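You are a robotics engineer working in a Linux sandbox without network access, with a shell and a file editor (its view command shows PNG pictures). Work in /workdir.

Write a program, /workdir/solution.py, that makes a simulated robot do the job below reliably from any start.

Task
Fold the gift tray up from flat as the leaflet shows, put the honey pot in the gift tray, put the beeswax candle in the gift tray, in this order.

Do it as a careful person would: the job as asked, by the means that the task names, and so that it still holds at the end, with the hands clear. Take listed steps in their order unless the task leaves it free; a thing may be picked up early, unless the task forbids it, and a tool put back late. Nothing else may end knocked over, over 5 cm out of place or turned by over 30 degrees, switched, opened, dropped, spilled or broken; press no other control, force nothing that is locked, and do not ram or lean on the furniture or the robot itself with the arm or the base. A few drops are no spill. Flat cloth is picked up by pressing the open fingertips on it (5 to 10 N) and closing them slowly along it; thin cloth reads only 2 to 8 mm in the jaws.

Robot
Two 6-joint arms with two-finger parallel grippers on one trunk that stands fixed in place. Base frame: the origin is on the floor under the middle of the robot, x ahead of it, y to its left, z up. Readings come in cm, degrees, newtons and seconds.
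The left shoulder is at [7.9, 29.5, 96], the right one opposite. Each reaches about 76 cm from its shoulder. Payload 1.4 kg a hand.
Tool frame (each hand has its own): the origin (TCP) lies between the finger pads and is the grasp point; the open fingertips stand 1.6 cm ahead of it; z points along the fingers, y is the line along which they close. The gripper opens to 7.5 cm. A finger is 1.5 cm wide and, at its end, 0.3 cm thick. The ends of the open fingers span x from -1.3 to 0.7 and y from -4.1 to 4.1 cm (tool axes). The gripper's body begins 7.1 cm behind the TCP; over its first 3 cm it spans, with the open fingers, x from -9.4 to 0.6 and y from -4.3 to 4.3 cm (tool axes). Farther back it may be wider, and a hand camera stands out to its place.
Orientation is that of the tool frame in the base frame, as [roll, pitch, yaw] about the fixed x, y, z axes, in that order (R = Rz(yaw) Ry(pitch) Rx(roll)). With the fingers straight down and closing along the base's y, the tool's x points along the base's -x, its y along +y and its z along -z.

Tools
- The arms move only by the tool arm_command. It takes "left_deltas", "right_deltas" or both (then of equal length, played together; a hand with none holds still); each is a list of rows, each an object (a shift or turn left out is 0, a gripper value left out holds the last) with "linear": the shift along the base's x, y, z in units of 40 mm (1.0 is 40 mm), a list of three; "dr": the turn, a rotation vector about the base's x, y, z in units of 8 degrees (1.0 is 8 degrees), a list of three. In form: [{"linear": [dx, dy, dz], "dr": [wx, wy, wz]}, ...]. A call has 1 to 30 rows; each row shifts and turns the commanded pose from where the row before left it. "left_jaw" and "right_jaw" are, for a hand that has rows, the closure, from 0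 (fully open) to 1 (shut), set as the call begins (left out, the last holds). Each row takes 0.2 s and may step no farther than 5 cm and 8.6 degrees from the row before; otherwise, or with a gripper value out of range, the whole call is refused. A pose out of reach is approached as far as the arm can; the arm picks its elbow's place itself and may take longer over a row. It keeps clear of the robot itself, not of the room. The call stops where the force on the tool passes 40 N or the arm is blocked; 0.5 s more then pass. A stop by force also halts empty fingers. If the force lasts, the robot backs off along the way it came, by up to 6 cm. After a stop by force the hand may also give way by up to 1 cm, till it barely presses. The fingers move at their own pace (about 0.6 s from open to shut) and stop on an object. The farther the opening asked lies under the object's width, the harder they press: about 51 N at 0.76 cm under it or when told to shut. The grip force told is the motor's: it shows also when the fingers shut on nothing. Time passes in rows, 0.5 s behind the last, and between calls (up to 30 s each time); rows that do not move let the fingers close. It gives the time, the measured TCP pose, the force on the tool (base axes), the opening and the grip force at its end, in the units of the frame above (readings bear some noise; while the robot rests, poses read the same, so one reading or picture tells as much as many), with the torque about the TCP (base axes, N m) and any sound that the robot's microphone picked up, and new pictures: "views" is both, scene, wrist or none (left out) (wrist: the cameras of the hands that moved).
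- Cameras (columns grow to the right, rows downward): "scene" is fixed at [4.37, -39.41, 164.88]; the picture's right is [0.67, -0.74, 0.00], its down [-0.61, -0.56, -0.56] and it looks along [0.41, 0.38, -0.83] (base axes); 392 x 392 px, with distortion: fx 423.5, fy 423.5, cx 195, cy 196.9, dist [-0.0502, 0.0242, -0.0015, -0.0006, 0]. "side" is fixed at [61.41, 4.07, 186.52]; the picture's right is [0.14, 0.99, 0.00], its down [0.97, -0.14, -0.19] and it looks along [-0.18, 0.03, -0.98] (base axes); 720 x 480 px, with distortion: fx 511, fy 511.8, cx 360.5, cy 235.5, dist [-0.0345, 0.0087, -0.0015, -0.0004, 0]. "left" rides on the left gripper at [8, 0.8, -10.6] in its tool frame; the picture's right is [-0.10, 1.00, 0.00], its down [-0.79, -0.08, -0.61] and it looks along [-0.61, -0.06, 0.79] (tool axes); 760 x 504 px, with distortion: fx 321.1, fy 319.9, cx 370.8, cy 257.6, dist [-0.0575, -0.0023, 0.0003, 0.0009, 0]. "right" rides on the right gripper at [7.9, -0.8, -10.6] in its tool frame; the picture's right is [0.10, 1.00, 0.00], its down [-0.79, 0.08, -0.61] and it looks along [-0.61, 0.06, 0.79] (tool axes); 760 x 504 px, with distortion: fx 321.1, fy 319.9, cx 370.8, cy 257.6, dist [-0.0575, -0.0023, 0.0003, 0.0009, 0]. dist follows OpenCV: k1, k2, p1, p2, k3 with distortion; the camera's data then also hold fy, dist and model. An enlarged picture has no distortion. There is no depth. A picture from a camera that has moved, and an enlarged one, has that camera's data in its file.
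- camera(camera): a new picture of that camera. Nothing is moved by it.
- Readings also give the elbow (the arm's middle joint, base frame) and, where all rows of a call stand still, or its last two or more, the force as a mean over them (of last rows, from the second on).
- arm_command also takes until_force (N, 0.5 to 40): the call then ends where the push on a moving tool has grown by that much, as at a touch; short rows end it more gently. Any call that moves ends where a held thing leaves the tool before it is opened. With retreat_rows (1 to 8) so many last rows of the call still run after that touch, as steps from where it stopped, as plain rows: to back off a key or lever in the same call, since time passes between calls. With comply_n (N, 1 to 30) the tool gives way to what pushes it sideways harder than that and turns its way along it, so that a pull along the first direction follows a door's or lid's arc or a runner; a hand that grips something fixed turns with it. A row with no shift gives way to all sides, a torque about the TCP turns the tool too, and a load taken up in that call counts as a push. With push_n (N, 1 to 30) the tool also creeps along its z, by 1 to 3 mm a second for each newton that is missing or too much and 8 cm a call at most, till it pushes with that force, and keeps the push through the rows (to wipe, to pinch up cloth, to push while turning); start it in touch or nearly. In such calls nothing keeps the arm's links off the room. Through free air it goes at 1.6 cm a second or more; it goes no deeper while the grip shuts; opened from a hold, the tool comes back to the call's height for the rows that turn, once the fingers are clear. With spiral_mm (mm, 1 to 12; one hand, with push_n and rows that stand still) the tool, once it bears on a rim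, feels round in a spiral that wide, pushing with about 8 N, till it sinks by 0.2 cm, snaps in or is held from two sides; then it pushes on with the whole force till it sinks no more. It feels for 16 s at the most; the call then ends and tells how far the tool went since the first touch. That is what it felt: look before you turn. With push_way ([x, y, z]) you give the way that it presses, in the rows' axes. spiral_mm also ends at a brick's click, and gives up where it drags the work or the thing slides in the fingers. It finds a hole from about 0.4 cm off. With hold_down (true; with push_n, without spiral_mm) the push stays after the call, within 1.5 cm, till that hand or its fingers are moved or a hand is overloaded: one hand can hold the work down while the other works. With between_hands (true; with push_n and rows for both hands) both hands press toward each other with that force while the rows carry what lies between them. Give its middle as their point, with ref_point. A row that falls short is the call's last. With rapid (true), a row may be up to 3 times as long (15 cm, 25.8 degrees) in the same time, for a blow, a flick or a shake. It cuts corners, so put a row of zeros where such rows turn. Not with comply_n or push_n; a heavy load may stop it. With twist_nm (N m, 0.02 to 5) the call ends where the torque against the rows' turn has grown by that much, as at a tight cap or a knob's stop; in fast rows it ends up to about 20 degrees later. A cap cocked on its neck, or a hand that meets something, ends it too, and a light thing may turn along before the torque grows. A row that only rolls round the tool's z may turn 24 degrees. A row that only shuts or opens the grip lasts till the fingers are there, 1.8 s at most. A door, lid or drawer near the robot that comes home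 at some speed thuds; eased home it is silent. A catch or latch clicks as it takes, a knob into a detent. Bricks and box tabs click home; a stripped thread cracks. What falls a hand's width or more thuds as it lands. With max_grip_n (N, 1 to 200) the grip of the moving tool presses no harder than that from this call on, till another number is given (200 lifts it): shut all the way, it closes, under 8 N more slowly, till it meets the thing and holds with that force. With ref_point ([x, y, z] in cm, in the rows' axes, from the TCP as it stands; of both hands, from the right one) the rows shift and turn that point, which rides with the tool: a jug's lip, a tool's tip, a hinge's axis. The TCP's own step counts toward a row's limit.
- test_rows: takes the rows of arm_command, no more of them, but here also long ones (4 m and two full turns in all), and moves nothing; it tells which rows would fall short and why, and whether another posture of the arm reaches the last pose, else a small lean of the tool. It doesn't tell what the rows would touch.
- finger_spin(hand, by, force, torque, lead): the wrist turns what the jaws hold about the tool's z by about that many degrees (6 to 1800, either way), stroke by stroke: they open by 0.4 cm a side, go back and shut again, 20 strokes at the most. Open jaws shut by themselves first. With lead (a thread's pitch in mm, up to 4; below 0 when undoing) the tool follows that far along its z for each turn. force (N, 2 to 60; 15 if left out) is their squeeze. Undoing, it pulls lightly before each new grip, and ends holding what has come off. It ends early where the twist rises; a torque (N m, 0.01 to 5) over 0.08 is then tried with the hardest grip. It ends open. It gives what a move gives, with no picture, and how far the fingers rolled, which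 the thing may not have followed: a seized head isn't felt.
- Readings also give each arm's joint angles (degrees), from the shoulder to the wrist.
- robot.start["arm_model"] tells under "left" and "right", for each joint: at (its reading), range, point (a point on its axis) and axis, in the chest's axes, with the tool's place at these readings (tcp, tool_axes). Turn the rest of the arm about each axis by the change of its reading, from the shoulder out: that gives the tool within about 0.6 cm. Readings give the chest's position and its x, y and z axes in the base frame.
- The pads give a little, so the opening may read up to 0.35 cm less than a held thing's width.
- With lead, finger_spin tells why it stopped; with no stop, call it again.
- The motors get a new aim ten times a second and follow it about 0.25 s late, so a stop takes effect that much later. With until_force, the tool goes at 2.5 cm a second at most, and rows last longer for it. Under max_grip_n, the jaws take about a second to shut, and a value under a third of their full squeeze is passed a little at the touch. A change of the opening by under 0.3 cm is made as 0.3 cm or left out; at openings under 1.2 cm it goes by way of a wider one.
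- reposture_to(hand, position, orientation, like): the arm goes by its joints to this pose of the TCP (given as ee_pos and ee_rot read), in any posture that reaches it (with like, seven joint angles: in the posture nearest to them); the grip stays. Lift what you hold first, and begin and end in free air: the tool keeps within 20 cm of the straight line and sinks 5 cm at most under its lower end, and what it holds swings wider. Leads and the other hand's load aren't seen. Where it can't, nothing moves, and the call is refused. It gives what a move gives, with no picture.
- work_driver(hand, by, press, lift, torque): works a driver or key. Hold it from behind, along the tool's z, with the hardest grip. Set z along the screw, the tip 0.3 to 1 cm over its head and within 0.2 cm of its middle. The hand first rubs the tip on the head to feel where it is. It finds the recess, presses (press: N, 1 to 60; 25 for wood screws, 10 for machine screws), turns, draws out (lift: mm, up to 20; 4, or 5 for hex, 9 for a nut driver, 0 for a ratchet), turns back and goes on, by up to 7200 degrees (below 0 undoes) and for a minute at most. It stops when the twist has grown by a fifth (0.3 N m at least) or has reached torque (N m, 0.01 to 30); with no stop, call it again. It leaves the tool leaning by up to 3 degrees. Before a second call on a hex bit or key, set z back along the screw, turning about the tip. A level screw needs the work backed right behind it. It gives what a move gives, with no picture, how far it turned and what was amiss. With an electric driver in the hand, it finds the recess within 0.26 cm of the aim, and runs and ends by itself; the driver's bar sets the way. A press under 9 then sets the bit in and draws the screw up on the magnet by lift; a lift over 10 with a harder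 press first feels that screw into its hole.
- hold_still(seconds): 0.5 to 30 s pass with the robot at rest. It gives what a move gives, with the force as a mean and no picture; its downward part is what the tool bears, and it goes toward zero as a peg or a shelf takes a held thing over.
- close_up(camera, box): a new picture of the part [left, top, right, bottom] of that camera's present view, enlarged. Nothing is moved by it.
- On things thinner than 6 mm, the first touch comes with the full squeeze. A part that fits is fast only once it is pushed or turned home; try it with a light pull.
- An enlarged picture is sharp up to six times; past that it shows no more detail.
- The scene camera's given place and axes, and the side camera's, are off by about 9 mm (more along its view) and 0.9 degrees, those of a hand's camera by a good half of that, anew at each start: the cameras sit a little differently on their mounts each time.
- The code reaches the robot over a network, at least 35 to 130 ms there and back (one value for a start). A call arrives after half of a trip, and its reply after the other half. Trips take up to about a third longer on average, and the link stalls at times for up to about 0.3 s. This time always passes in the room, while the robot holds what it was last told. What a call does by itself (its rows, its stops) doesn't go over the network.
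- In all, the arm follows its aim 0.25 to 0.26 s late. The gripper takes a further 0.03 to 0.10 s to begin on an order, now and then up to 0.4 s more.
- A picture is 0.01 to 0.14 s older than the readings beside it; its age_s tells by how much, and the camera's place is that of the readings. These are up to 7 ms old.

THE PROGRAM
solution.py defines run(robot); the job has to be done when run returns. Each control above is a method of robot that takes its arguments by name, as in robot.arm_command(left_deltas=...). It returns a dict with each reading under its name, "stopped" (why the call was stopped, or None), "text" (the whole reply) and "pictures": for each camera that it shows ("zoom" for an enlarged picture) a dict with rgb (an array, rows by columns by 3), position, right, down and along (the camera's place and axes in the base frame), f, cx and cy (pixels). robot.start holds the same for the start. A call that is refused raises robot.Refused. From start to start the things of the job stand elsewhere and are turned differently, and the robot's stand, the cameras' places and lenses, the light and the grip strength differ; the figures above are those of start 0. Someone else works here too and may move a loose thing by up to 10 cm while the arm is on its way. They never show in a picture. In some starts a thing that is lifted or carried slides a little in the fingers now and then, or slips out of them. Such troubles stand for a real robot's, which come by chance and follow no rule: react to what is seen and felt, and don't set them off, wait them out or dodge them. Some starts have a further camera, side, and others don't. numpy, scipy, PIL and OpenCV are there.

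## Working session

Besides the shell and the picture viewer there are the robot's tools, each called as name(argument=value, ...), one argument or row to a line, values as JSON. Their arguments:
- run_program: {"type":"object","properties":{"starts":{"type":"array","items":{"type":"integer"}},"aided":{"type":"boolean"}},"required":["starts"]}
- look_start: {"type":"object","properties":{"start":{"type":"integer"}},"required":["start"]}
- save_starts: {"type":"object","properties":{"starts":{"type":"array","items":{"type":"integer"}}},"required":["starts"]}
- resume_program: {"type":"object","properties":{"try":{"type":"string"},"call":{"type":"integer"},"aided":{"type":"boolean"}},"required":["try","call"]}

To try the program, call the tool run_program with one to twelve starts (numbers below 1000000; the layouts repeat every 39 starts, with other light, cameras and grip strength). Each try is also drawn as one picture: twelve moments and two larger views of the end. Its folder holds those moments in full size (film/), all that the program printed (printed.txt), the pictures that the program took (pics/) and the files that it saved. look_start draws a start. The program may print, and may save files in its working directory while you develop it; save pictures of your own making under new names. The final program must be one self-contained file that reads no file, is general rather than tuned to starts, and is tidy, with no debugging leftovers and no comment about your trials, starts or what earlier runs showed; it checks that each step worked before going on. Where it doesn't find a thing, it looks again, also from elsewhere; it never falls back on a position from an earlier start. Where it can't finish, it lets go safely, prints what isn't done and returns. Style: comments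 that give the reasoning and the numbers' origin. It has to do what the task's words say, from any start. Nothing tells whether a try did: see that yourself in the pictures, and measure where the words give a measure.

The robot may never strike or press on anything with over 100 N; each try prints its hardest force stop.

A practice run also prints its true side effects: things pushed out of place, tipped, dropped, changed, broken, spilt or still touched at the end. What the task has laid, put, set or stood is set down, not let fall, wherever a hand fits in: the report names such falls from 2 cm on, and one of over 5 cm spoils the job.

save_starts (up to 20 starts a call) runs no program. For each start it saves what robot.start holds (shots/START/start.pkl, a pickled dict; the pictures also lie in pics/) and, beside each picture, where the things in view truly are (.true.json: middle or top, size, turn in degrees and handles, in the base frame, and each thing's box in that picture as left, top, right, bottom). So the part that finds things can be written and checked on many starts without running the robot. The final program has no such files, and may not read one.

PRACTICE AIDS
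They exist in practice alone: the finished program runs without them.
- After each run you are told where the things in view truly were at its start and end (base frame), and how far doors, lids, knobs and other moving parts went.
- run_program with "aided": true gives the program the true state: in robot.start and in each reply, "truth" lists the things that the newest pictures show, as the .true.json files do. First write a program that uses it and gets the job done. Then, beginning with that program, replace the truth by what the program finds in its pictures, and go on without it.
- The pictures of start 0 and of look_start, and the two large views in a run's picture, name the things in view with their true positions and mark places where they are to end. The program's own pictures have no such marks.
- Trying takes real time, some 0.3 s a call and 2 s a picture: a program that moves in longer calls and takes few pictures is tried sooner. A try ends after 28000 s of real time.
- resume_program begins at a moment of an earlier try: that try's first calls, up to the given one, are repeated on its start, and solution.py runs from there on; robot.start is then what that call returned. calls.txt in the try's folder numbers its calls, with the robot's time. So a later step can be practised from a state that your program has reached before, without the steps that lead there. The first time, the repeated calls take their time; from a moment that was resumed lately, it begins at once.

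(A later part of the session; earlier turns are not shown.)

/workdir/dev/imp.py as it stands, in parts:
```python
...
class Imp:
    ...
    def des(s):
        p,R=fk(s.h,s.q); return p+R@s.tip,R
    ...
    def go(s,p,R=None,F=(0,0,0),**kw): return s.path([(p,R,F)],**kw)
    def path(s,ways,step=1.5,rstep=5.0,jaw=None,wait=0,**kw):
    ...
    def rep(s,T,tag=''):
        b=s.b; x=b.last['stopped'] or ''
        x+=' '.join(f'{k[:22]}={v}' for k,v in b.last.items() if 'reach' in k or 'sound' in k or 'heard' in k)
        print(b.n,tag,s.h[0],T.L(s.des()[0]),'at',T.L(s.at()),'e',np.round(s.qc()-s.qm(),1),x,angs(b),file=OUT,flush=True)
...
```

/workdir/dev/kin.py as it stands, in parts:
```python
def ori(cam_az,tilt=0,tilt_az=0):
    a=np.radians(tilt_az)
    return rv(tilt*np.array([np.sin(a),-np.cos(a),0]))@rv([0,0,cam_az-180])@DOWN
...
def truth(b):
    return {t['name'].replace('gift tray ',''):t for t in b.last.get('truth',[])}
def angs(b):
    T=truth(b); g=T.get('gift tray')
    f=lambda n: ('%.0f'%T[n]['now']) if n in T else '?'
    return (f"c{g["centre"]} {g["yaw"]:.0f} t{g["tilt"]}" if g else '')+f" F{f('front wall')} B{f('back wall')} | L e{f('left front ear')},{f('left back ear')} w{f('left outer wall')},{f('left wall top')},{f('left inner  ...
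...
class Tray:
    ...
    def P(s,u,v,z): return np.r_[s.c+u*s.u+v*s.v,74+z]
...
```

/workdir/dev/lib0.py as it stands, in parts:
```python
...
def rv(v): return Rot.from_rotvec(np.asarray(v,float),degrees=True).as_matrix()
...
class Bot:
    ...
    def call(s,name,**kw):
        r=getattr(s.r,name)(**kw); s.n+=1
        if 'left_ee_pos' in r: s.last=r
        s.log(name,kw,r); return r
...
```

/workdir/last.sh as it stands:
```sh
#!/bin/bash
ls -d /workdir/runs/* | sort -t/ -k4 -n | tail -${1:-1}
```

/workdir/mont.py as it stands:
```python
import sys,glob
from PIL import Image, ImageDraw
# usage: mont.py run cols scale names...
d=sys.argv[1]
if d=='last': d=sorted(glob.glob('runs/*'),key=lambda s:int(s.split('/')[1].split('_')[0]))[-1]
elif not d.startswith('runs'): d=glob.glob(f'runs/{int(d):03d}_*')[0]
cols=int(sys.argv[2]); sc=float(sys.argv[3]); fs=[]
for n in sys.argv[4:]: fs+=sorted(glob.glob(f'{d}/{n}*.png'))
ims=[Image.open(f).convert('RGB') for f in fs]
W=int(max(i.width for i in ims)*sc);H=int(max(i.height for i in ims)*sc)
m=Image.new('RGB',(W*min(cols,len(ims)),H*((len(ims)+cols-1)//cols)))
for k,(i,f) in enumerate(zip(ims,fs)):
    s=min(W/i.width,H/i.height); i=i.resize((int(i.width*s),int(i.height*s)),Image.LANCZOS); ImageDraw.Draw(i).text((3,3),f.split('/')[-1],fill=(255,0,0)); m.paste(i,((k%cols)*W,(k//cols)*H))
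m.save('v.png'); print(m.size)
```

```bash
cd /workdir && ls runs; for d in runs/00[5-9]*; do echo == $d; [ -f $d/out.txt ] && cut -c1-150 $d/out.txt | sed 's/| L.*//' | head -24; done | head -150
```

```text
003_start1
004_start37
005_start37
006_start37
007_start11
007_start15
007_start20
007_start37
008_start20
008_start37
009_start16
009_start26
009_start33
010_start18
== runs/005_start37
== runs/006_start37
1  r [-4.  0.  3.] at [-4.17 -0.05  2.73] e [ 0.3  1.1 -1.1 -1.  -1.2 -0.7] c[46.7, 0.9, 74.1] -97.0 t0 F-0 B-0 
2  r [-4.   0.   0.3] at [-3.96 -0.1   0.82] e [ 0.2  2.2  0.7 -1.4 -0.6 -0.6] c[46.8, 1.0, 74.1] -97.0 t0 F0 B0 
3  r [-4.   0.   0.3] at [-4.11 -0.2   0.4 ] e [ 0.3  5.6  2.9  2.   4.1 -1.6] c[46.8, 1.0, 74.1] -97.0 t0 F0 B0 
4  l [  5. -12.   3.] at [  5.34 -12.34   2.51] e [ 0.3  0.7  0.8 -1.1  0.8 -1.3] c[46.8, 1.0, 74.1] -97.0 t0 F0 B0 
5  l [  5. -12.   1.] at [  5.27 -12.2    0.65] e [ 0.4  0.9  0.9 -1.   0.9 -0.3] c[46.8, 1.0, 74.1] -97.0 t0 F0 B0 
6  l [  5.  -12.   -0.3] at [  5.26 -12.07   0.33] e [-0.   2.3  1.  -2.3 -0.2 -0.3] c[46.8, 1.0, 74.1] -97.0 t0 F0 B0 
7  l [  5.   -12.     0.31] at [  5.29 -11.97   0.54] e [ 0.1 -1.2 -1.   0.3 -0.3 -0.3] c[46.8, 1.0, 74.1] -97.0 t0 F0 B0 
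8  l [  5.   -11.4    0.33] at [  5.18 -11.93   0.34] e [-0.6  1.7 -1.3 -0.7 -0.5 -0.7] c[46.8, 1.0, 74.1] -97.0 t0 F0 B0 
9  l [  5.   -11.     0.33] at [  5.22 -11.89   0.36] e [-0.9  1.8 -1.4 -2.  -0.2 -1.2] c[46.8, 1.0, 74.1] -97.0 t0 F0 B0 
10  l [  5.   -11.     0.33] at [  5.23 -11.85   0.39] e [-1.1  1.5 -1.4 -4.1  0.6 -1.6] c[46.8, 1.0, 74.1] -97.0 t0 F0 B0 
11  l [  5.   -11.     0.33] at [  5.09 -11.05   0.41] e [-0.7  1.1 -1.6 -3.9  1.3 -1.4] c[46.8, 1.0, 74.1] -97.0 t0 F0 B0 
13 2 l [  5.   -11.05   0.52] at [  5.06 -11.05   0.56] e [-0.2 -1.9  0.5 -3.9  3.  -0.1] c[46.8, 1.0, 74.1] -97.0 t0 F0 B0 
14 4 l [  5.   -11.04   0.71] at [  5.12 -10.95   0.61] e [-0.6 -2.1 -1.6 -3.4  2.9 -1.4] c[46.8, 1.0, 74.1] -97.0 t0 F0 B0 
15 7 l [  5.   -11.01   0.99] at [  5.05 -10.89   0.87] e [-0.7 -2.  -1.6 -3.1  2.7 -1.4] c[46.9, 1.0, 74.1] -97.0 t0 F1 B0 
16 10 l [  5.   -10.97   1.27] at [ 4.42 -9.05  2.06] e [-0.3 -1.5 -1.1  0.2 -0.4 -0.5] c[46.9, 1.0, 74.1] -97.0 t0 F1 B0 
17 15 l [  5.   -10.87   1.73] at [ 4.67 -9.62  2.06] e [-0.1 -1.6 -1.   1.4 -0.9 -0. ] c[46.9, 1.0, 74.1] -97.0 t0 F1 B0 
18 20 l [  5.   -10.72   2.18] at [ 4.78 -9.79  2.33] e [-0.3 -1.6 -1.2  1.2 -0.9 -0.2] c[46.9, 1.0, 74.1] -97.0 t0 F1 B0 
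19 30 l [ 5.   -9.98  2.83] at [  5.01 -10.     2.61] e [-0.3 -1.7 -1.2  1.4 -0.8 -0.5] c[46.9, 1.0, 74.1] -97.0 t0 F1 B0 
20 45 l [ 5.   -8.9   3.58] at [ 4.97 -9.09  3.29] e [-0.3  1.2 -1.5  1.4 -0.5 -0.4] c[46.9, 1.0, 74.1] -97.0 t0 F1 B0 
21 60 l [ 5.   -7.75  3.97] at [ 4.92 -7.93  3.76] e [-0.4  1.3 -1.3  1.2 -0.5 -0.5] c[46.9, 1.0, 74.1] -97.0 t0 F1 B0 
22 75 l [ 5.   -6.69  4.19] at [ 5.05 -6.83  3.94] e [-0.2  1.3 -1.5  1.3 -0.4 -0.4] c[46.9, 1.0, 74.1] -97.0 t0 F1 B0 
23 90 l [ 5.   -5.65  4.33] at [ 5.05 -5.88  4.06] e [-0.3  1.4 -1.7  1.4 -0.5 -0.5] c[46.9, 1.0, 74.1] -97.0 t0 F1 B0 
24 100 l [ 5.   -4.96  4.27] at [ 5.   -5.17  4.11] e [-0.3  1.5 -1.5  1.1 -0.5 -0.5] c[46.9, 1.0, 74.1] -97.0 t0 F1 B0 
25 110 l [ 5.   -4.28  4.09] at [ 4.97 -4.52  3.91] e [-0.4  1.4 -1.5  1.1 -0.6 -0.5] c[46.9, 1.0, 74.1] -97.0 t0 F1 B0 
== runs/007_start11
(35, 3)
4  r [-6.   2.   0.3] at [-6.22  1.54 -0.19] e [ 0.1  7.4  3.1  5.5  3.3 -1.5] c[50.6, 7.3, 74.1] -80.0 t0 F0 B0 
5  l [  5.  -11.8   3. ] at [  5.21 -12.23   2.7 ] e [ 0.4  1.3 -1.1 -1.7  1.7 -1.3] c[50.6, 7.3, 74.1] -80.0 t0 F0 B0 
6  l [  5.  -11.8   1. ] at [  5.45 -12.17   0.81] e [ 0.3  1.3  0.8 -1.9  1.1 -0.6] c[50.6, 7.3, 74.1] -80.0 t0 F0 B0 
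7  l [  5.  -11.8  -0.3] at [  5.39 -12.07   0.29] e [ 0.   2.4  0.9 -2.8  0.4 -0.5] c[50.6, 7.3, 74.1] -80.0 t0 F0 B0 
8  l [  5.   -11.     0.29] at [  4.96 -10.74   0.93] e [-0.7 -0.7 -1.3 -1.1 -0.2 -0.7] c[50.6, 7.3, 74.1] -80.0 t0 F0 B0 
9  l [  5.   -11.     0.29] at [  4.61 -10.02   1.15] e [-0.6 -0.9 -1.4 -1.3  1.  -0.7] c[50.6, 7.3, 74.1] -80.0 t0 F0 B0 
10  l [  5.   -11.     0.29] at [ 4.44 -9.89  1.26] e [-0.4 -0.8 -1.  -0.4  0.3 -0.4] c[50.6, 7.3, 74.1] -80.0 t0 F0 B0 
12 2 l [ 5.   -9.89  0.44] at [ 4.76 -8.94  1.04] e [-0.5  1.4 -1.3 -0.1 -0.2 -0.6] c[50.6, 7.3, 74.1] -80.0 t0 F0 B0 
13 4 l [ 5.   -9.88  0.59] at [ 4.53 -8.65  1.26] e [-0.4 -1.4 -0.9  0.2 -0.3 -0.6] c[50.6, 7.3, 74.1] -80.0 t0 F0 B0 
14 7 l [ 5.   -9.86  0.81] at [ 4.46 -8.58  1.33] e [-0.4 -1.7 -0.7  0.5 -0.4 -0.6] c[50.6, 7.3, 74.1] -80.0 t0 F0 B0 
15 10 l [ 5.   -9.83  1.03] at [ 4.43 -8.56  1.56] e [-0.4 -1.6 -0.8  0.8 -0.5 -0.6] c[50.6, 7.3, 74.1] -80.0 t0 F0 B0 
16 15 l [ 5.   -9.75  1.39] at [ 4.61 -8.78  1.75] e [-0.4 -1.5 -0.9  1.3 -0.9 -0.3] c[50.6, 7.3, 74.1] -80.0 t0 F0 B0 
17 20 l [ 5.   -9.63  1.74] at [ 4.7  -8.92  1.97] e [-0.4 -1.4 -1.1  1.2 -0.7 -0.4] c[50.6, 7.3, 74.1] -80.0 t0 F0 B0 
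18 30 l [ 5.   -9.32  2.41] at [ 4.93 -9.36  2.23] e [-0.4 -1.7 -0.9  1.1 -0.9 -0.5] c[50.6, 7.3, 74.1] -80.0 t0 F0 B0 
== runs/007_start15
(55, 7)
4  r [-6.   2.   0.3] at [-6.17  1.53  0.7 ] e [ 0.   7.8  3.8  5.1  3.3 -1.6] c[45.5, 12.7, 74.1] -98.0 t0 F-0 B0 
5  l [  5.  -11.8   3. ] at [  5.91 -13.14   1.98] e [ 0.3  1.2  0.6 -4.5 -1.1 -2. ] c[45.5, 12.7, 74.1] -98.0 t0 F-0 B0 
6  l [  5.  -11.8   1. ] at [  5.24 -12.13   0.56] e [ 0.2  0.8 -0.8 -2.  -0.9 -0.9] c[45.5, 12.7, 74.1] -98.0 t0 F-0 B0 
7  l [  5.  -11.8  -0.3] at [  5.24 -11.95   0.09] e [-0.5  1.9 -1.4 -1.  -2.5 -0.1] c[45.5, 12.7, 74.1] -98.0 t0 F-0 B0 
8  l [  5.   -11.     0.09] at [  4.94 -10.82   0.45] e [-0.6 -1.2 -1.6 -0.6 -1.3 -0.9] c[45.5, 12.7, 74.1] -98.0 t0 F-0 B0 
9  l [  5.   -11.     0.09] at [  5.01 -10.7    0.51] e [-0.3 -1.2 -2.  -2.5 -0.9 -1. ] c[45.6, 12.7, 74.1] -99.0 t0 F-0 B0 
10  l [  5.   -11.     0.09] at [  5.05 -10.53   0.61] e [-0.4 -1.5 -2.6 -5.3 -0.8 -1.1] c[45.6, 12.7, 74.1] -99.0 t0 F-0 B0 
12 2 l [  5.   -10.53   0.26] at [ 3.4  -7.5   2.83] e [-0.4 -1.1 -0.7  0.  -0.9 -0.8] c[45.6, 12.7, 74.1] -99.0 t0 F-0 B0 
13 4 l [  5.   -10.52   0.43] at [ 3.48 -7.71  3.07] e [-0.5 -0.8  0.7  0.6 -0.9 -0.8] c[45.6, 12.7, 74.1] -99.0 t0 F-0 B0 
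14 7 l [  5.   -10.49   0.68] at [ 3.64 -7.84  3.27] e [-0.2 -0.5  0.4  0.6 -0.6 -0.7] c[45.6, 12.7, 74.1] -99.0 t0 F-0 B0 
15 10 l [  5.   -10.46   0.94] at [ 3.71 -8.05  3.19] e [-0.3 -1.   0.3  1.3 -0.7 -0.6] c[45.6, 12.7, 74.1] -99.0 t0 F-0 B0 
16 15 l [  5.   -10.36   1.35] at [ 4.76 -9.85  1.95] e [-0.2 -1.3  0.3  1.6 -0.8 -0.2] c[45.6, 12.7, 74.1] -99.0 t0 F-0 B0 
17 20 l [  5.   -10.24   1.76] at [ 4.36 -9.2   2.61] e [-0.3 -0.8 -0.6  0.8 -0.8 -0.2] c[45.6, 12.7, 74.1] -99.0 t0 F-0 B0 
18 30 l [ 5.   -9.88  2.53] at [ 4.58 -9.38  2.95] e [-0.4 -1.1 -0.6  1.7 -0.6 -0.3] c[45.6, 12.7, 74.1] -99.0 t0 F-0 B0 
== runs/007_start20
(35, 7)
4  r [-6.   2.   0.3] at [-6.01  1.52  0.43] e [ 0.   7.3  3.6  5.3  3.9 -1.5] c[46.5, 8.7, 74.1] -94.0 t0 F0 B0 
5  l [  5.  -11.8   3. ] at [  5.45 -12.45   2.58] e [ 0.6  1.2 -1.3 -2.   1.4 -1.4] c[46.5, 8.7, 74.1] -94.0 t0 F0 B0 
6  l [  5.  -11.8   1. ] at [  5.46 -12.32   0.61] e [ 0.4  1.1  0.4 -1.2  1.  -0.7] c[46.5, 8.7, 74.1] -94.0 t0 F0 B0 
7  l [  5.  -11.8  -0.3] at [  5.52 -12.17   0.31] e [-0.2  2.9  0.5 -2.7 -0.6 -0.4] c[46.5, 8.7, 74.1] -94.0 t0 F0 B0 
8  l [  5.   -11.     0.31] at [ 4.54 -9.98  1.32] e [-0.5 -0.6 -0.6 -1.1 -0.9 -0.9] c[46.5, 8.7, 74.1] -94.0 t0 F0 B0 
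9  l [  5.   -11.     0.31] at [ 4.32 -9.32  1.61] e [-0.4 -0.8 -1.  -1.7 -0.1 -0.6] c[46.5, 8.7, 74.1] -94.0 t0 F0 B0 
10  l [  5.   -11.     0.31] at [ 3.26 -7.54  2.58] e [-0.4 -1.1 -0.8 -1.6  0.9 -0.8] c[46.5, 8.7, 74.1] -94.0 t0 F0 B0 
12 2 l [ 5.   -7.54  0.38] at [ 3.44 -3.13  3.12] e [-0.3  1.1 -0.9  1.  -0.6 -0.7] c[46.5, 8.7, 74.1] -94.0 t0 F0 B0 
13 4 l [ 5.   -7.54  0.44] at [ 3.47 -3.15  3.17] e [-0.3 -1.6 -0.6  0.7 -0.8 -0.6] c[46.5, 8.7, 74.1] -94.0 t0 F0 B0 
14 7 l [ 5.   -7.53  0.54] at [ 3.42 -3.12  3.3 ] e [-0.4 -1.5 -0.6  1.  -0.9 -0.6] c[46.5, 8.7, 74.1] -94.0 t0 F0 B0 
15 10 l [ 5.   -7.51  0.64] at [ 3.52 -3.3   3.21] e [-0.4 -1.5 -0.5  0.8 -1.1 -0.5] c[46.5, 8.7, 74.1] -94.0 t0 F0 B0 
16 15 l [ 5.   -7.48  0.8 ] at [ 4.03 -5.05  2.2 ] e [ 0.  -1.2  0.3  1.8 -0.7  0.5] c[46.5, 8.7, 74.1] -94.0 t0 F0 B0 
17 20 l [ 5.   -7.43  0.96] at [ 4.2  -5.41  2.01] e [-0.  -1.4  0.2  1.4 -0.7  0.4] c[46.5, 8.7, 74.1] -94.0 t0 F0 B0 
18 30 l [ 5.   -7.29  1.26] at [ 4.66 -6.31  1.86] e [-0.1 -1.3  0.3  1.  -0.9  0.5] c[46.5, 8.7, 74.1] -94.0 t0 F0 B0 
== runs/007_start37
(15, 7)
4  r [-6.   2.   0.3] at [-6.09  1.74  0.38] e [ 0.2  6.7  3.5  4.3  4.4 -1.5] c[46.8, 1.0, 74.1] -97.0 t0 F0 B0 
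5  l [  5.  -11.8   3. ] at [  5.13 -12.04   2.71] e [ 0.3  1.   0.8 -0.9 -0.7 -1. ] c[46.8, 1.0, 74.1] -97.0 t0 F0 B0 
6  l [  5.  -11.8   1. ] at [  5.11 -12.05   0.75] e [ 0.3  1.1  0.8 -0.9 -0.5 -0.4] c[46.8, 1.0, 74.1] -97.0 t0 F0 B0 
7  l [  5.  -11.8  -0.3] at [  5.06 -11.99   0.12] e [ 0.3  2.1  1.  -2.  -0.4 -0.3] c[46.8, 1.0, 74.1] -97.0 t0 F0 B0 
8  l [  5.   -11.     0.12] at [  5.12 -11.07   0.24] e [-0.4  1.3 -1.5 -1.9  0.5 -0.8] c[46.8, 1.0, 74.1] -97.0 t0 F0 B0 
9  l [  5.   -11.     0.12] at [  5.15 -10.96   0.24] e [-0.6  0.9 -1.8 -4.4  1.5 -1.4] c[46.8, 1.0, 74.1] -97.0 t0 F-0 B0 
10  l [  5.   -11.     0.12] at [  5.53 -10.4    0.34] e [-0.6  0.6 -2.5 -7.3  2.1 -1.7] c[47.1, 1.1, 74.1] -99.0 t0 F0 B0 
12 2 l [  5.   -10.4    0.29] at [ 3.59 -5.89  1.76] e [-0.4  1.3 -1.3 -0.   0.5 -0.8] c[47.7, 1.2, 74.1] -102.0 t0 F-0 B0 
13 4 l [  5.   -10.39   0.45] at [ 3.64 -5.66  1.96] e [-0.3 -1.5 -1.   0.   0.4 -0.5] c[47.7, 1.2, 74.1] -102.0 t0 F-0 B0 
14 7 l [  5.   -10.36   0.7 ] at [ 3.62 -5.63  2.01] e [-0.3 -1.6 -1.2  0.6  0.3 -0.5] c[47.7, 1.2, 74.1] -102.0 t0 F-0 B0 
15 10 l [  5.   -10.33   0.95] at [ 3.61 -5.64  2.05] e [-0.3 -1.8 -1.1  0.8  0.2 -0.5] c[47.7, 1.2, 74.1] -102.0 t0 F-0 B0 
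16 15 l [  5.   -10.24   1.35] at [ 4.45 -8.04  1.7 ] e [ 0.  -1.7 -0.3  1.8 -0.8  0.5] c[47.7, 1.2, 74.1] -102.0 t0 F-0 B0 
17 20 l [  5.   -10.11   1.74] at [ 4.68 -8.49  1.87] e [-0.  -1.6 -0.8  1.3 -0.5  0.4] c[47.7, 1.2, 74.1] -102.0 t0 F-0 B0 
18 30 l [ 5.   -9.76  2.5 ] at [ 5.33 -9.82  2.17] e [ 0.1 -1.6 -1.4  1.2 -0.5  0.6] c[47.7, 1.2, 74.1] -102.0 t0 F-0 B0 
== runs/008_start20
(45, 0)
4  r [0.  9.5 0.3] at [0.29 9.46 1.08] e [ 0.1  5.9  2.4  5.1  0.5 -0.7] c[46.6, 8.7, 74.2] -94 t0 F-0 B-0 
5  l [ -0.  -11.6   3. ] at [  0.13 -11.65   2.89] e [ 0.5  1.3 -1.  -1.2  1.1 -0.9] c[46.6, 8.7, 74.2] -94 t0 F-0 B-0 
6  l [ -0.  -11.6   1. ] at [  0.48 -12.     0.64] e [ 0.3  1.   0.7 -1.6  0.8 -0.7] c[46.6, 8.7, 74.2] -94 t0 F-0 B-0 
7  l [ -0.  -11.6  -0.3] at [  0.47 -11.78   0.47] e [-0.5  2.6  0.5 -2.2 -1.5 -0. ] c[46.6, 8.7, 74.2] -94 t0 F-0 B-0 
8  l [ -0.   -11.    -0.32] at [  0.29 -11.48   0.45] e [-1.8  2.5 -1.6 -3.7 -2.6  0. ] c[46.6, 8.7, 74.2] -94 t0 F-0 B-0 
9  l [ -0.   -10.8   -0.32] at [  0.05 -11.05   0.5 ] e [-1.8  2.4 -1.8 -4.3 -1.6 -0.1] c[46.6, 8.7, 74.2] -94 t0 F-0 B-0 
11  l [ -0.   -10.8    0.67] at [ -0.23 -10.35   0.95] e [-0.7 -1.7 -1.4  0.1 -0.3 -0.1] c[46.7, 8.7, 74.2] -94 t0 F-0 B-0 
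12  l [ -0.   -10.79   0.97] at [-0.65 -9.88  1.6 ] e [-0.6 -1.5 -1.1  0.9 -0.3 -0.1] c[46.7, 8.7, 74.2] -94 t0 F-0 B-0 
13  l [ -0.   -10.78   1.27] at [-0.86 -9.66  2.07] e [-0.6 -1.5 -0.7  0.9 -0.3 -0.1] c[46.7, 8.7, 74.2] -94 t0 F-0 B-0 
14  l [ -0.   -10.76   1.67] at [-0.83 -9.64  2.47] e [-0.5 -1.5 -0.7  1.  -0.3 -0.1] c[46.7, 8.7, 74.2] -94 t0 F-0 B-0 
15  l [ -0.   -10.72   2.07] at [-0.8  -9.65  2.84] e [-0.6 -1.5 -0.8  1.  -0.4 -0.2] c[46.7, 8.7, 74.2] -94 t0 F-0 B-0 
16  l [ -0.   -10.65   2.67] at [-0.73 -9.59  3.5 ] e [-0.5 -1.3 -1.   1.2 -0.4 -0.1] c[46.7, 8.7, 74.2] -94 t0 F-0 B-0 
17  l [ -0.   -10.53   3.47] at [-0.72 -9.51  4.18] e [-0.5 -1.6 -1.   1.2 -0.5 -0.3] c[46.7, 8.7, 74.2] -94 t0 F-0 B-0 
19  l [ -0.   -12.     3.47] at [  0.13 -12.12   3.38] e [ 0.3 -1.2  0.6  1.1  1.   0.8] c[46.7, 8.7, 74.2] -94 t0 F-0 B-0 
20  l [ -0.   -12.     3.47] at [  0.21 -12.19   3.37] e [ 0.4 -1.1  0.6  0.7  1.1  0.6] c[46.7, 8.7, 74.2] -94 t0 F-0 B-0 
== runs/008_start37
(20, 0)
4  r [0.  9.5 0.3] at [0.28 9.54 0.93] e [ 0.1  5.3  2.6  4.9  0.7 -0.7] c[47.0, 1.0, 74.2] -97 t0 F-0 B-0 
5  l [ -0.  -11.6   3. ] at [  0.07 -11.66   2.82] e [ 0.3  1.1  1.1 -1.   0.9 -0.8] c[47.0, 1.0, 74.2] -97 t0 F-0 B-0 
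6  l [ -0.  -11.6   1. ] at [  0.18 -11.76   0.83] e [ 0.3  1.2  0.9 -1.1  0.9 -0.7] c[47.0, 1.0, 74.2] -97 t0 F-0 B-0 
7  l [ -0.  -11.6  -0.3] at [  0.09 -11.68   0.26] e [ 0.2  2.1  1.1 -2.   0.7 -0.7] c[47.0, 1.0, 74.2] -97 t0 F-0 B-0 
8  l [ -0.   -11.    -0.32] at [  0.27 -11.49   0.28] e [-0.6  1.9 -0.7 -2.8 -0.3 -1.2] c[47.0, 1.0, 74.2] -97 t0 F-0 B-0 
9  l [ -0.   -10.8   -0.32] at [  0.29 -11.47   0.29] e [-1.   2.  -1.5 -4.2  0.8 -1.3] c[47.0, 1.0, 74.2] -97 t0 F-0 B-0 
11  l [ -0.   -10.8    0.46] at [  0.28 -11.46   0.29] e [-1.  -1.8 -1.7 -2.9  0.8 -1.3] c[47.0, 1.0, 74.2] -97 t0 F-0 B-0 
12  l [ -0.   -10.79   0.76] at [  0.28 -11.46   0.29] e [-1.  -2.2 -1.9 -2.4  0.8 -1.3] c[47.0, 1.0, 74.2] -97 t0 F-0 B-0 
13  l [ -0.   -10.78   1.06] at [  0.28 -11.46   0.29] e [-1.  -2.5 -2.  -1.9  0.8 -1.3] c[47.0, 1.0, 74.2] -97 t0 F-0 B-0 
14  l [ -0.   -10.76   1.46] at [  0.28 -11.46   0.29] e [-1.1 -3.  -2.2 -1.2  0.8 -1.3] c[47.0, 1.0, 74.2] -97 t0 F-0 B-0 
15  l [ -0.   -10.72   1.86] at [  0.28 -11.46   0.29] e [-1.1 -3.5 -2.4 -0.6  0.9 -1.4] c[47.0, 1.0, 74.2] -97 t0 F-0 B-0 
16  l [ -0.   -10.65   2.46] at [  0.28 -11.46   0.29] e [-1.1 -4.1 -2.8  0.5  0.8 -1.4] c[47.0, 1.0, 74.2] -97 t0 F-0 B-0 
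17  l [ -0.   -10.53   3.26] at [  0.28 -11.46   0.29] e [-1.3 -4.9 -3.6  2.   0.8 -1.5] c[47.0, 1.0, 74.2] -97 t0 F-0 B-0 
19  l [ -0.   -12.     3.26] at [ -0.06 -11.8    0.24] e [-0.5 -5.7 -0.1  4.6 -1.1  0.8] c[47.0, 1.0, 74.2] -97 t0 F-0 B-0 
20  l [ -0.   -12.     3.26] at [ -0.05 -11.8    0.23] e [-0.5 -5.7 -0.1  4.6 -1.2  0.7] c[47.0, 1.0, 74.2] -97 t0 F-0 B-0 
== runs/009_start16
(20, 0)
3  r [-18.    0.    0.3] at [-18.38  -0.25   0.27] e [ 0.   3.2  1.7 -2.9  1.1 -0.8]  c[39.2, 3.5, 74.1] 82 t0 F0 B-0 
5  l [21.  0.  1.] at [21.06 -0.3   0.86] e [-0.1  1.4  0.4 -0.7 -0.8 -0.6]  c[39.2, 3.5, 74.2] 82 t0 F0 B-0 
6  l [21.   0.  -0.3] at [21.06 -0.19  0.03] e [-0.2  2.   0.6 -1.3 -0.8 -0.6]  c[39.2, 3.5, 74.2] 82 t0 F0 B-0 
8  l [21.   0.  -0.3] at [20.97 -0.17  0.05] e [-0.1  1.   0.1 -0.   0.  -0. ]  c[39.2, 3.5, 74.2] 82 t0 F0 B-0 
9  l [21.   0.  -0.3] at [20.85 -0.2   0.05] e [ 0.7  1.   0.1 -0.1 -0.2 -0.1]  c[39.2, 3.5, 74.2] 82 t0 F0 B-0 
10  l [21.   0.  -0.3] at [20.83 -0.19  0.06] e [ 1.2  1.   0.2 -0.2 -1.2  0. ]  c[39.2, 3.5, 74.2] 82 t0 F0 B-0 
11  l [21.   0.  -0.3] at [20.81 -0.2   0.06] e [ 1.5  1.1  0.1 -0.2 -2.7 -0. ]  c[39.2, 3.5, 74.2] 82 t0 F0 B-0 
12  l [21.   0.  -0.3] at [20.16 -0.2   0.06] e [ 1.2  1.1  0.2 -0.3 -3.5  0.1]  c[39.2, 3.5, 74.2] 82 t0 F0 B-0 
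14  l [21.   0.  -0.3] at [20.15 -0.16  0.07] e [ 1.2 -1.3  0.4 -0.4 -3.5  0.2]  c[39.2, 3.5, 74.2] 82 t0 F0 B-0 
15 [74.1, 74.2] l [21.   0.  -0.3] at [20.15 -0.15  0.08] e [ 1.1 -1.8  0.3 -0.2 -3.5  0.2]  c[39.2, 3.5, 74.2] 82 t0 F0 B-0 
16 [74.1, 74.2] l [21.   0.  -0.3] at [20.11 -0.11  0.15] e [ 1.1 -2.3  0.3 -0.2 -3.5  0.1]  c[39.2, 3.5, 74.2] 82 t0 F0 B-0 
17 [74.1, 74.2] l [21.   0.  -0.3] at [18.74  0.23  0.89] e [ 0.1 -1.7  0.2 -0.3 -1.3  0.1]  c[39.2, 3.5, 74.2] 82 t0 F0 B-0 
18 [74.1, 74.2] l [21.   0.  -0.3] at [18.64  0.34  1.06] e [ 0.1 -2.1  0.2 -0.3 -1.   0.2]  c[39.2, 3.5, 74.2] 82 t0 F0 B-0 
19 [74.1, 74.2] l [21.   0.  -0.3] at [18.63  0.64  1.51] e [ 0.1 -1.9  0.2 -0.2 -1.   0.2]  c[39.2, 3.5, 74.2] 82 t0 F0 B-0 
20 [74.1, 74.2] l [21.   0.  -0.3] at [18.6   0.93  2.05] e [ 0.1 -1.6  0.1 -0.1 -0.9  0.2]  c[39.2, 3.5, 74.2] 82 t0 F0 B-0 
22 [74.1, 74.2] l [21.   0.  -0.3] at [17.72  0.85  2.05] e [ 0.2 -1.6  0.1 -0.1 -0.9  0.1]  c[39.2, 3.5, 74.2] 82 t0 F0 B-0 
23 [74.1, 74.2] l [21.   0.  -0.3] at [16.7   0.75  2.07] e [ 0.2 -1.6  0.1 -0.1 -0.9  0.3]  c[39.2, 3.5, 74.2] 82 t0 F0 B-0 
24 [74.1, 74.2] l [21.   0.  -0.3] at [15.68  0.57  2.09] e [ 0.1 -1.5  0.  -0.1 -0.9  0.3]  c[39.2, 3.5, 74.2] 82 t0 F0 B-0 
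25 [74.1, 74.2] l [21.   0.  -0.3] at [14.71  0.43  2.09] e [ 0.1 -1.5  0.1 -0.1 -0.8  0.3]  c[39.2, 3.5, 74.2] 82 t0 F0 B-0 
== runs/009_start26
(20, 1)
3  r [-18.    0.    0.3] at [-18.17  -0.35   0.25] e [ 0.3  3.1  1.8 -3.1  0.9  0.5]  c[37.5, 0.0, 74.2] 90 t0 F-0 B0 
5  l [21.  0.  1.] at [20.99 -0.37  0.81] e [-0.3  1.1  0.8 -1.1 -0.7 -0.6]  c[37.5, 0.0, 74.2] 90 t0 F-0 B0 
6  l [21.   0.  -0.3] at [20.99 -0.4   0.19] e [-0.1  2.   1.  -2.5 -0.4 -0.6]  c[37.5, 0.0, 74.2] 90 t0 F-0 B0 
```

```bash
cd /workdir && cat > dev/e7.py <<'E'
def run(robot):
    b=Bot(robot); T=Tray(b); A=Imp(b,'left'); B=Imp(b,'right'); edge=33.0
    B.tip=np.array([0.3,0,1.6])
    Rb=ori(210,15,30)
    B.go(T.P(0,0,4),Rb,jaw=0,step=3,rstep=7)
    B.go(T.P(0,0,0.3),Rb,step=0.7); B.rep(T)
    B.go(T.P(0,0,0.3),Rb,[0,0,-5],step=0.7); B.rep(T)
    Rb=rv([0,0,90-T.a])@Rb
    B.go([edge+7.5,4,74.3],Rb,[0,0,-5],step=1.0,rstep=3,views='scene'); b.call('camera',camera='side'); B.rep(T)
    B.go([edge+7.5,4,77],Rb,step=1.0,rstep=3,views='both'); B.rep(T)
    T=Tray(b)
    Rb=ori(-90,33,15); sy=-np.sign(Rb[2,1]); B.tip=np.array([0.3,sy*3.75,1.6])
    B.go(T.P(-4,-13,6),Rb,jaw=0,step=3,rstep=7); B.rep(T)
    Ra=ori(150,30,-70)
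    A.go(T.P(6,2,3),Ra,jaw=1,step=3,rstep=7)
    A.go(T.P(6,2,0.3),Ra,step=0.7)
    A.go(T.P(6,2,0.3),Ra,[0,0,-7],step=0.7); A.rep(T)
    B.go(T.P(-4,-12.5,-1.8),Rb,step=1.5); B.rep(T)
    B.go(T.P(-4,-10,-1.8),Rb,step=1,views='both'); B.rep(T)
    def arc(a,r=4.0): return T.P(-4,-5.65-r*np.cos(np.radians(a)),r*np.sin(np.radians(a)))
    for a in (-10,0,10,20,30):
        B.go(arc(a),Rb,step=0.5,views='wrist'); B.rep(T,f'up{a}')
        B.go(arc(-22),Rb,step=0.5,wait=2,views='wrist'); B.rep(T,'down')
    for a in (45,60,75,90,105):
        B.path([(arc(x),Rb) for x in range(0,a+1,15)],step=0.7,views='wrist'); B.rep(T,f'up{a}')
        B.path([(arc(x),Rb) for x in range(a-15,-1,-15)],step=0.7,wait=2,views='wrist'); B.rep(T,'down')
    b.call('hold_still',seconds=10); b.call('camera',camera='side'); b.call('arm_command',right_deltas=[{}],views='both'); B.rep(T,'rest')
E
cat dev/lib0.py dev/kin.py dev/imp.py dev/e7.py > solution.py
```

```text
(no output)
```

run_program(
  starts=[18],
  aided=true,
)

```text
start 18: the program ran to its end; ended at 89 s after 35 calls; force stops 0; side effects: gift tray is still touched; gift tray back is still touched; picture: runs/011_start18/film.png
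truly, at the start (base frame, cm): gift tray middle [45.7, -5.5, 74.1], turned 101.0 degrees; honey pot middle [54.4, 23.1, 77.2], turned -56.0 degrees; gift tray inside top [45.3, -5.5, 74.3], turned 101.0 degrees; beeswax candle middle [54.9, -38.1, 76.7], turned -68.0 degrees; gift tray right inner wall middle [42.2, 11.6, 74.1], turned to -0.0 degrees (shut 90.0, open 0.0); gift tray left inner wall middle [49.1, -22.5, 74.1], turned to -0.0 degrees (shut 90.0, open 0.0); gift tray left back ear middle [39.8, -17.8, 74.1], turned to 0.0 degrees (shut 90.0, open 0.0)
truly, at the end (base frame, cm): gift tray middle [43.2, 1.0, 74.1], turned 100.0 degrees; honey pot middle [54.4, 23.1, 77.2], turned -56.0 degrees; gift tray inside top [42.8, 0.9, 74.3], turned 100.0 degrees; beeswax candle middle [54.9, -38.1, 76.7], turned -68.0 degrees; gift tray right outer wall middle [41.1, 12.3, 74.2], turned to 0.0 degrees (shut 90.0, open 0.0); gift tray back wall middle [35.0, -0.5, 74.1], turned to -0.0 degrees (shut 90.0, open 0.0); gift tray left back ear middle [37.1, -11.3, 74.2], turned to 0.2 degrees (shut 90.0, open 0.0); gift tray right front ear middle [49.3, 13.2, 74.2], turned to 0.0 degrees (shut 90.0, open 0.0); gift tray right wall top middle [40.6, 15.2, 74.2], turned to -0.0 degrees (shut 90.0, open 0.0); gift tray front wall middle [51.4, 2.5, 74.2], turned to 0.2 degrees (shut 90.0, open 0.0); gift tray left outer wall middle [45.3, -10.3, 74.1], turned to 0.0 degrees (shut 90.0, open 0.0); gift tray right inner wall middle [40.1, 18.1, 74.2], turned to -0.0 degrees (shut 90.0, open 0.0); gift tray right back ear middle [33.2, 10.3, 74.1], turned to 0.1 degrees (shut 90.0, open 0.0); gift tray left wall top middle [45.8, -13.3, 74.2], turned to 0.0 degrees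 (shut 90.0, open 0.0); gift tray left inner wall middle [46.3, -16.2, 74.2], turned to -0.0 degrees (shut 90.0, open 0.0); gift tray left front ear middle [53.2, -8.3, 74.2], turned to 0.3 degrees (shut 90.0, open 0.0)
truly, parts that move: gift tray right inner wall turns from 90 (shut) to 0 (open) degrees: -0 at the start, -0 to -0 on the way, -0 at the end; gift tray left inner wall turns from 90 (shut) to 0 (open) degrees: -0 at the start, -0 to -0 on the way, -0 at the end; gift tray left back ear turns from 90 (shut) to 0 (open) degrees: 0 at the start, 0 to 0.2 on the way, 0.2 at the end; gift tray front wall turns from 90 (shut) to 0 (open) degrees: -0 at the start, -0 to 0.2 on the way, 0.2 at the end; gift tray back wall turns from 90 (shut) to 0 (open) degrees: -0 at the start, -0.1 to 0.2 on the way, -0 at the end; gift tray left outer wall turns from 90 (shut) to 0 (open) degrees: 0 at the start, 0 to 0.1 on the way, 0 at the end; gift tray right outer wall turns from 90 (shut) to 0 (open) degrees: 0 at the start, 0 to 0 on the way, 0 at the end; gift tray left front ear turns from 90 (shut) to 0 (open) degrees: -0 at the start, -0 to 0.3 on the way, 0.3 at the end
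```

```bash
cd /workdir && cat $(./last.sh)/out.txt | sed 's/| L.*//'
```

```text
2  r [0.  0.  0.3] at [ 0.08 -0.22  0.6 ] e [ 0.1  1.9  0.8 -1.4  0.9  0.6]  c[45.7, -5.5, 74.1] 101 t0 F-0 B0 
3  r [0.  0.  0.3] at [ 0.07 -0.25  0.44] e [ 0.1  3.3  1.6 -0.7  1.   0.7]  c[45.7, -5.5, 74.1] 101 t0 F0 B0 
5  r [10.32 -3.29  0.3 ] at [ 8.66 -2.59  0.8 ] e [ 1.3  3.6  0.1  0.2 -1.7  2.2]  c[43.2, 1.0, 74.1] 100 t0 F0 B0 
6  r [10.32 -3.29  3.  ] at [ 9.76 -3.3   2.18] e [ 0.2 -2.5 -0.8  0.8 -0.7  0.8]  c[43.1, 1.1, 74.1] 100 t0 F0 B0 
7  r [ -4. -13.   6.] at [ -4.18 -13.54   5.7 ] e [ 0.3 -1.5  0.9 -1.9  1.3 -2.2]  c[43.1, 1.1, 74.1] 100 t0 F0 B0 
10  l [6.  2.  0.3] at [6.26 1.71 0.22] e [ 0.4  3.5  1.9  0.3  1.7 -0.1]  c[43.1, 1.1, 74.1] 100 t0 F0 B0 
11  r [ -4.  -12.5  -1.8] at [ -4.4  -13.15  -2.14] e [-0.5  1.1  0.6 -1.8 -0.7 -1. ]  c[43.1, 1.1, 74.1] 100 t0 F0 B0 
12  r [ -4.  -10.   -1.8] at [ -4.22 -11.21  -2.36] e [-0.8  1.2 -1.7 -0.3  0.  -1.5]  c[43.1, 1.1, 74.1] 100 t0 F0 B0 
13 up-10 r [-4.   -9.59 -0.69] at [ -4.26 -11.2   -2.03] e [-0.6 -2.7 -1.5 -0.3  1.2 -1.3]  c[43.1, 1.1, 74.1] 100 t0 F0 B0 
14 down r [-4.   -9.36 -1.5 ] at [ -4.32 -11.23  -2.27] e [-0.8  1.3 -2.  -3.1  1.2 -1.2]  c[43.1, 1.1, 74.1] 100 t0 F0 B0 
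15 up0 r [-4.   -9.65  0.  ] at [ -4.52 -11.51  -1.2 ] e [-0.  -2.1  0.  -0.9  2.7 -0.3]  c[43.1, 1.1, 74.1] 100 t0 F0 B0 
16 down r [-4.   -9.36 -1.5 ] at [ -4.25 -11.21  -2.32] e [-0.7  1.1 -1.5 -3.7  1.6 -1.1]  c[43.1, 1.1, 74.1] 100 t0 F0 B0 
17 up10 r [-4.   -9.59  0.69] at [ -4.44 -11.46  -0.67] e [-0.  -2.6 -1.5 -1.3  2.8 -0.8]  c[43.1, 1.0, 74.1] 100 t0 F0 B0 
18 down r [-4.   -9.36 -1.5 ] at [ -4.12 -11.2   -2.32] e [-0.8  0.9 -1.1 -4.1  1.5 -1.3]  c[43.1, 1.0, 74.1] 100 t0 F0 B0 
19 up20 r [-4.   -9.41  1.37] at [ -4.19 -11.38  -0.14] e [-0.4 -2.7 -1.5 -1.1  2.5 -1.1]  c[43.1, 1.0, 74.1] 100 t0 F0 B0 
20 down r [-4.   -9.36 -1.5 ] at [ -4.05 -11.18  -2.35] e [-0.6  1.1  0.4 -3.2  2.2 -1. ]  c[43.1, 1.0, 74.1] 100 t0 F0 B0 
21 up30 r [-4.   -9.11  2.  ] at [ -4.22 -11.11   0.57] e [-0.6 -2.5 -1.6 -1.3  2.2 -1.1]  c[43.2, 1.0, 74.1] 100 t0 F0 B0 
22 down r [-4.   -9.36 -1.5 ] at [-4.13 -9.75  0.32] e [-0.9  4.5  1.2 -5.2 -1.3  0.4]  c[43.2, 1.0, 74.1] 100 t0 F0 B-0 
23 up45 r [-4.   -8.48  2.83] at [-3.92 -8.43  2.6 ] e [-0.3 -1.9 -0.7  1.1 -1.  -0.9]  c[43.2, 1.0, 74.1] 100 t0 F0 B-0 
24 down r [-4.   -9.65  0.  ] at [-4.28 -9.78  0.51] e [ 0.1  2.2  1.3 -2.8  0.1  1. ]  c[43.2, 1.0, 74.1] 100 t0 F0 B-0 
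25 up60 r [-4.   -7.65  3.46] at [-4.05 -7.73  3.1 ] e [-0.3  0.7 -0.8  0.9 -0.9 -0.9]  c[43.2, 1.0, 74.1] 100 t0 F0 B-0 
26 down r [-4.   -9.65  0.  ] at [-4.4  -9.85  0.47] e [ 0.1  2.2  1.  -2.5 -0.1  0.9]  c[43.2, 1.0, 74.1] 100 t0 F0 B-0 
27 up75 r [-4.   -6.69  3.86] at [-3.96 -6.65  3.82] e [-0.2  1.3 -1.1  1.2 -0.6 -0.9]  c[43.2, 1.0, 74.1] 100 t0 F0 B-0 
28 down r [-4.   -9.65  0.  ] at [-4.29 -9.77  0.5 ] e [ 0.1  2.2  1.2 -2.6  0.1  0.9]  c[43.2, 1.0, 74.1] 100 t0 F0 B-0 
29 up90 r [-4.   -5.65  4.  ] at [-3.97 -5.63  3.9 ] e [-0.4  1.1 -0.9  1.  -1.1 -1. ]  c[43.2, 1.0, 74.1] 100 t0 F0 B-0 
30 down r [-4.   -9.65  0.  ] at [-4.35 -9.72  0.49] e [ 0.1  2.2  1.1 -2.3 -0.1  1. ]  c[43.2, 1.0, 74.1] 100 t0 F0 B-0 
31 up105 r [-4.   -4.61  3.86] at [-3.9  -4.65  3.73] e [-0.5  1.  -0.7  0.8 -1.1 -1. ]  c[43.2, 1.0, 74.1] 100 t0 F0 B-0 
32 down r [-4.   -9.65  0.  ] at [-4.23 -9.77  0.45] e [ 0.1  2.   1.5 -2.8  0.2  0.7]  c[43.2, 1.0, 74.1] 100 t0 F0 B-0 
35 rest r [-4.   -9.65  0.  ] at [-4.3  -9.72  0.44] e [-0.   2.   1.3 -2.4 -0.4  0.7]  c[43.2, 1.0, 74.1] 100 t0 F0 B-0 
```

```bash
cd /workdir && python3 mont.py last 3 0.62 p004_scene p005_side p006_right p012_right p012_scene p015_right
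```

```text
(1413, 624)
```

View /workdir/v.png

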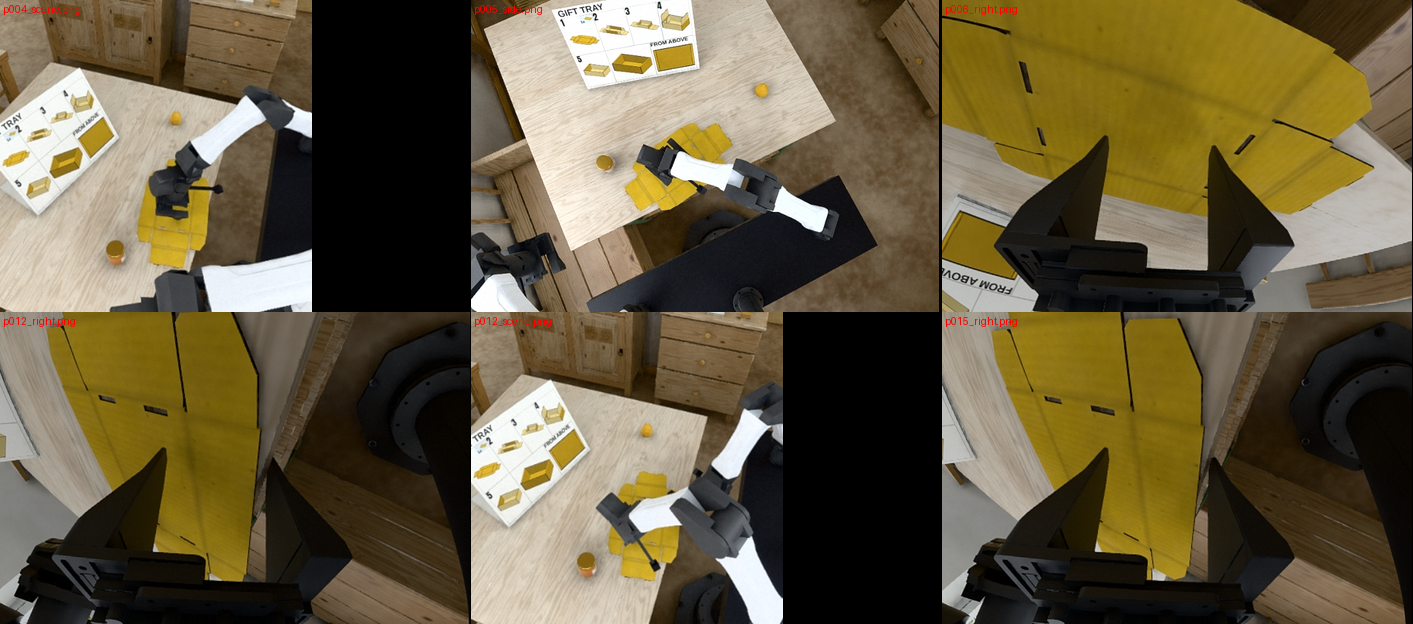

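```bash
cd /workdir && cat > dev/e8.py <<'E'
def cen(b): return np.array(truth(b)['gift tray']['centre'][:2])
def run(robot):
    b=Bot(robot); T=Tray(b); A=Imp(b,'left'); B=Imp(b,'right'); edge=33.0
    Rb=ori(210,15,30); F=[0,0,-5]
    B.go(T.P(0,0,4),Rb,jaw=1,step=3,rstep=7)
    B.go(T.P(0,0,0.3),Rb,step=0.7); B.rep(T)
    B.go(T.P(0,0,0.3),Rb,F,step=0.7,views='wrist'); B.rep(T)
    B.go(T.P(3,0,0.3),Rb,F,step=0.1,views='wrist'); B.rep(T,'slow')
    B.go(T.P(6,0,0.3),Rb,F,step=0.1,views='wrist'); B.rep(T,'slow')
    B.go(T.P(9,0,0.3),Rb,F,step=1.5,views='wrist'); B.rep(T,'fast')
    for i in range(3):
        d=np.array([edge+6.0,2])-cen(b)
        B.go(B.des()[0]+np.r_[d,0],Rb,F,step=0.7,views='wrist'); B.rep(T,'fb')
    B.go(B.des()[0]+[0,0,3],Rb,step=1.0,rstep=3,views='both'); B.rep(T)
    T=Tray(b)
    Rb=ori(-80,33,10); sy=-np.sign(Rb[2,1]); B.tip=np.array([0.3,sy*3.75,1.6])
    B.go(T.P(-2,-13,6),Rb,jaw=0,step=3,rstep=7); B.rep(T)
    Ra=ori(150,30,-70)
    A.go(T.P(7,3,3),Ra,jaw=1,step=3,rstep=7)
    A.go(T.P(7,3,0.3),Ra,step=0.7)
    A.go(T.P(7,3,0.3),Ra,[0,0,-7],step=0.7); A.rep(T)
    B.go(T.P(-2,-12.0,-1.8),Rb,step=1.5); B.rep(T)
    B.go(T.P(-2,-9.6,-1.8),Rb,step=1,views='both'); B.rep(T)
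    def arc(a,r=4.0): return T.P(-2,-5.65-r*np.cos(np.radians(a)),r*np.sin(np.radians(a)))
    for a in (-10,0,10,20,30):
        B.go(arc(a),Rb,step=0.5,views='wrist'); B.rep(T,f'up{a}')
        B.go(arc(-22),Rb,step=0.5,wait=2,views='wrist'); B.rep(T,'down')
    for a in (45,60,75,90,105):
        B.path([(arc(x),Rb) for x in range(0,a+1,15)],step=0.7,views='wrist'); B.rep(T,f'up{a}')
        B.path([(arc(x),Rb) for x in range(a-15,-1,-15)],step=0.7,wait=2,views='wrist'); B.rep(T,'down')
    b.call('hold_still',seconds=10); b.call('camera',camera='side'); b.call('arm_command',right_deltas=[{}],views='both'); B.rep(T,'rest')
E
sed -i "s/'%.0f'%T\[n\]\['now'\]/'%.1f'%T[n]['now']/" dev/kin.py
cat dev/lib0.py dev/kin.py dev/imp.py dev/e8.py > solution.py
```

```text
(no output)
```

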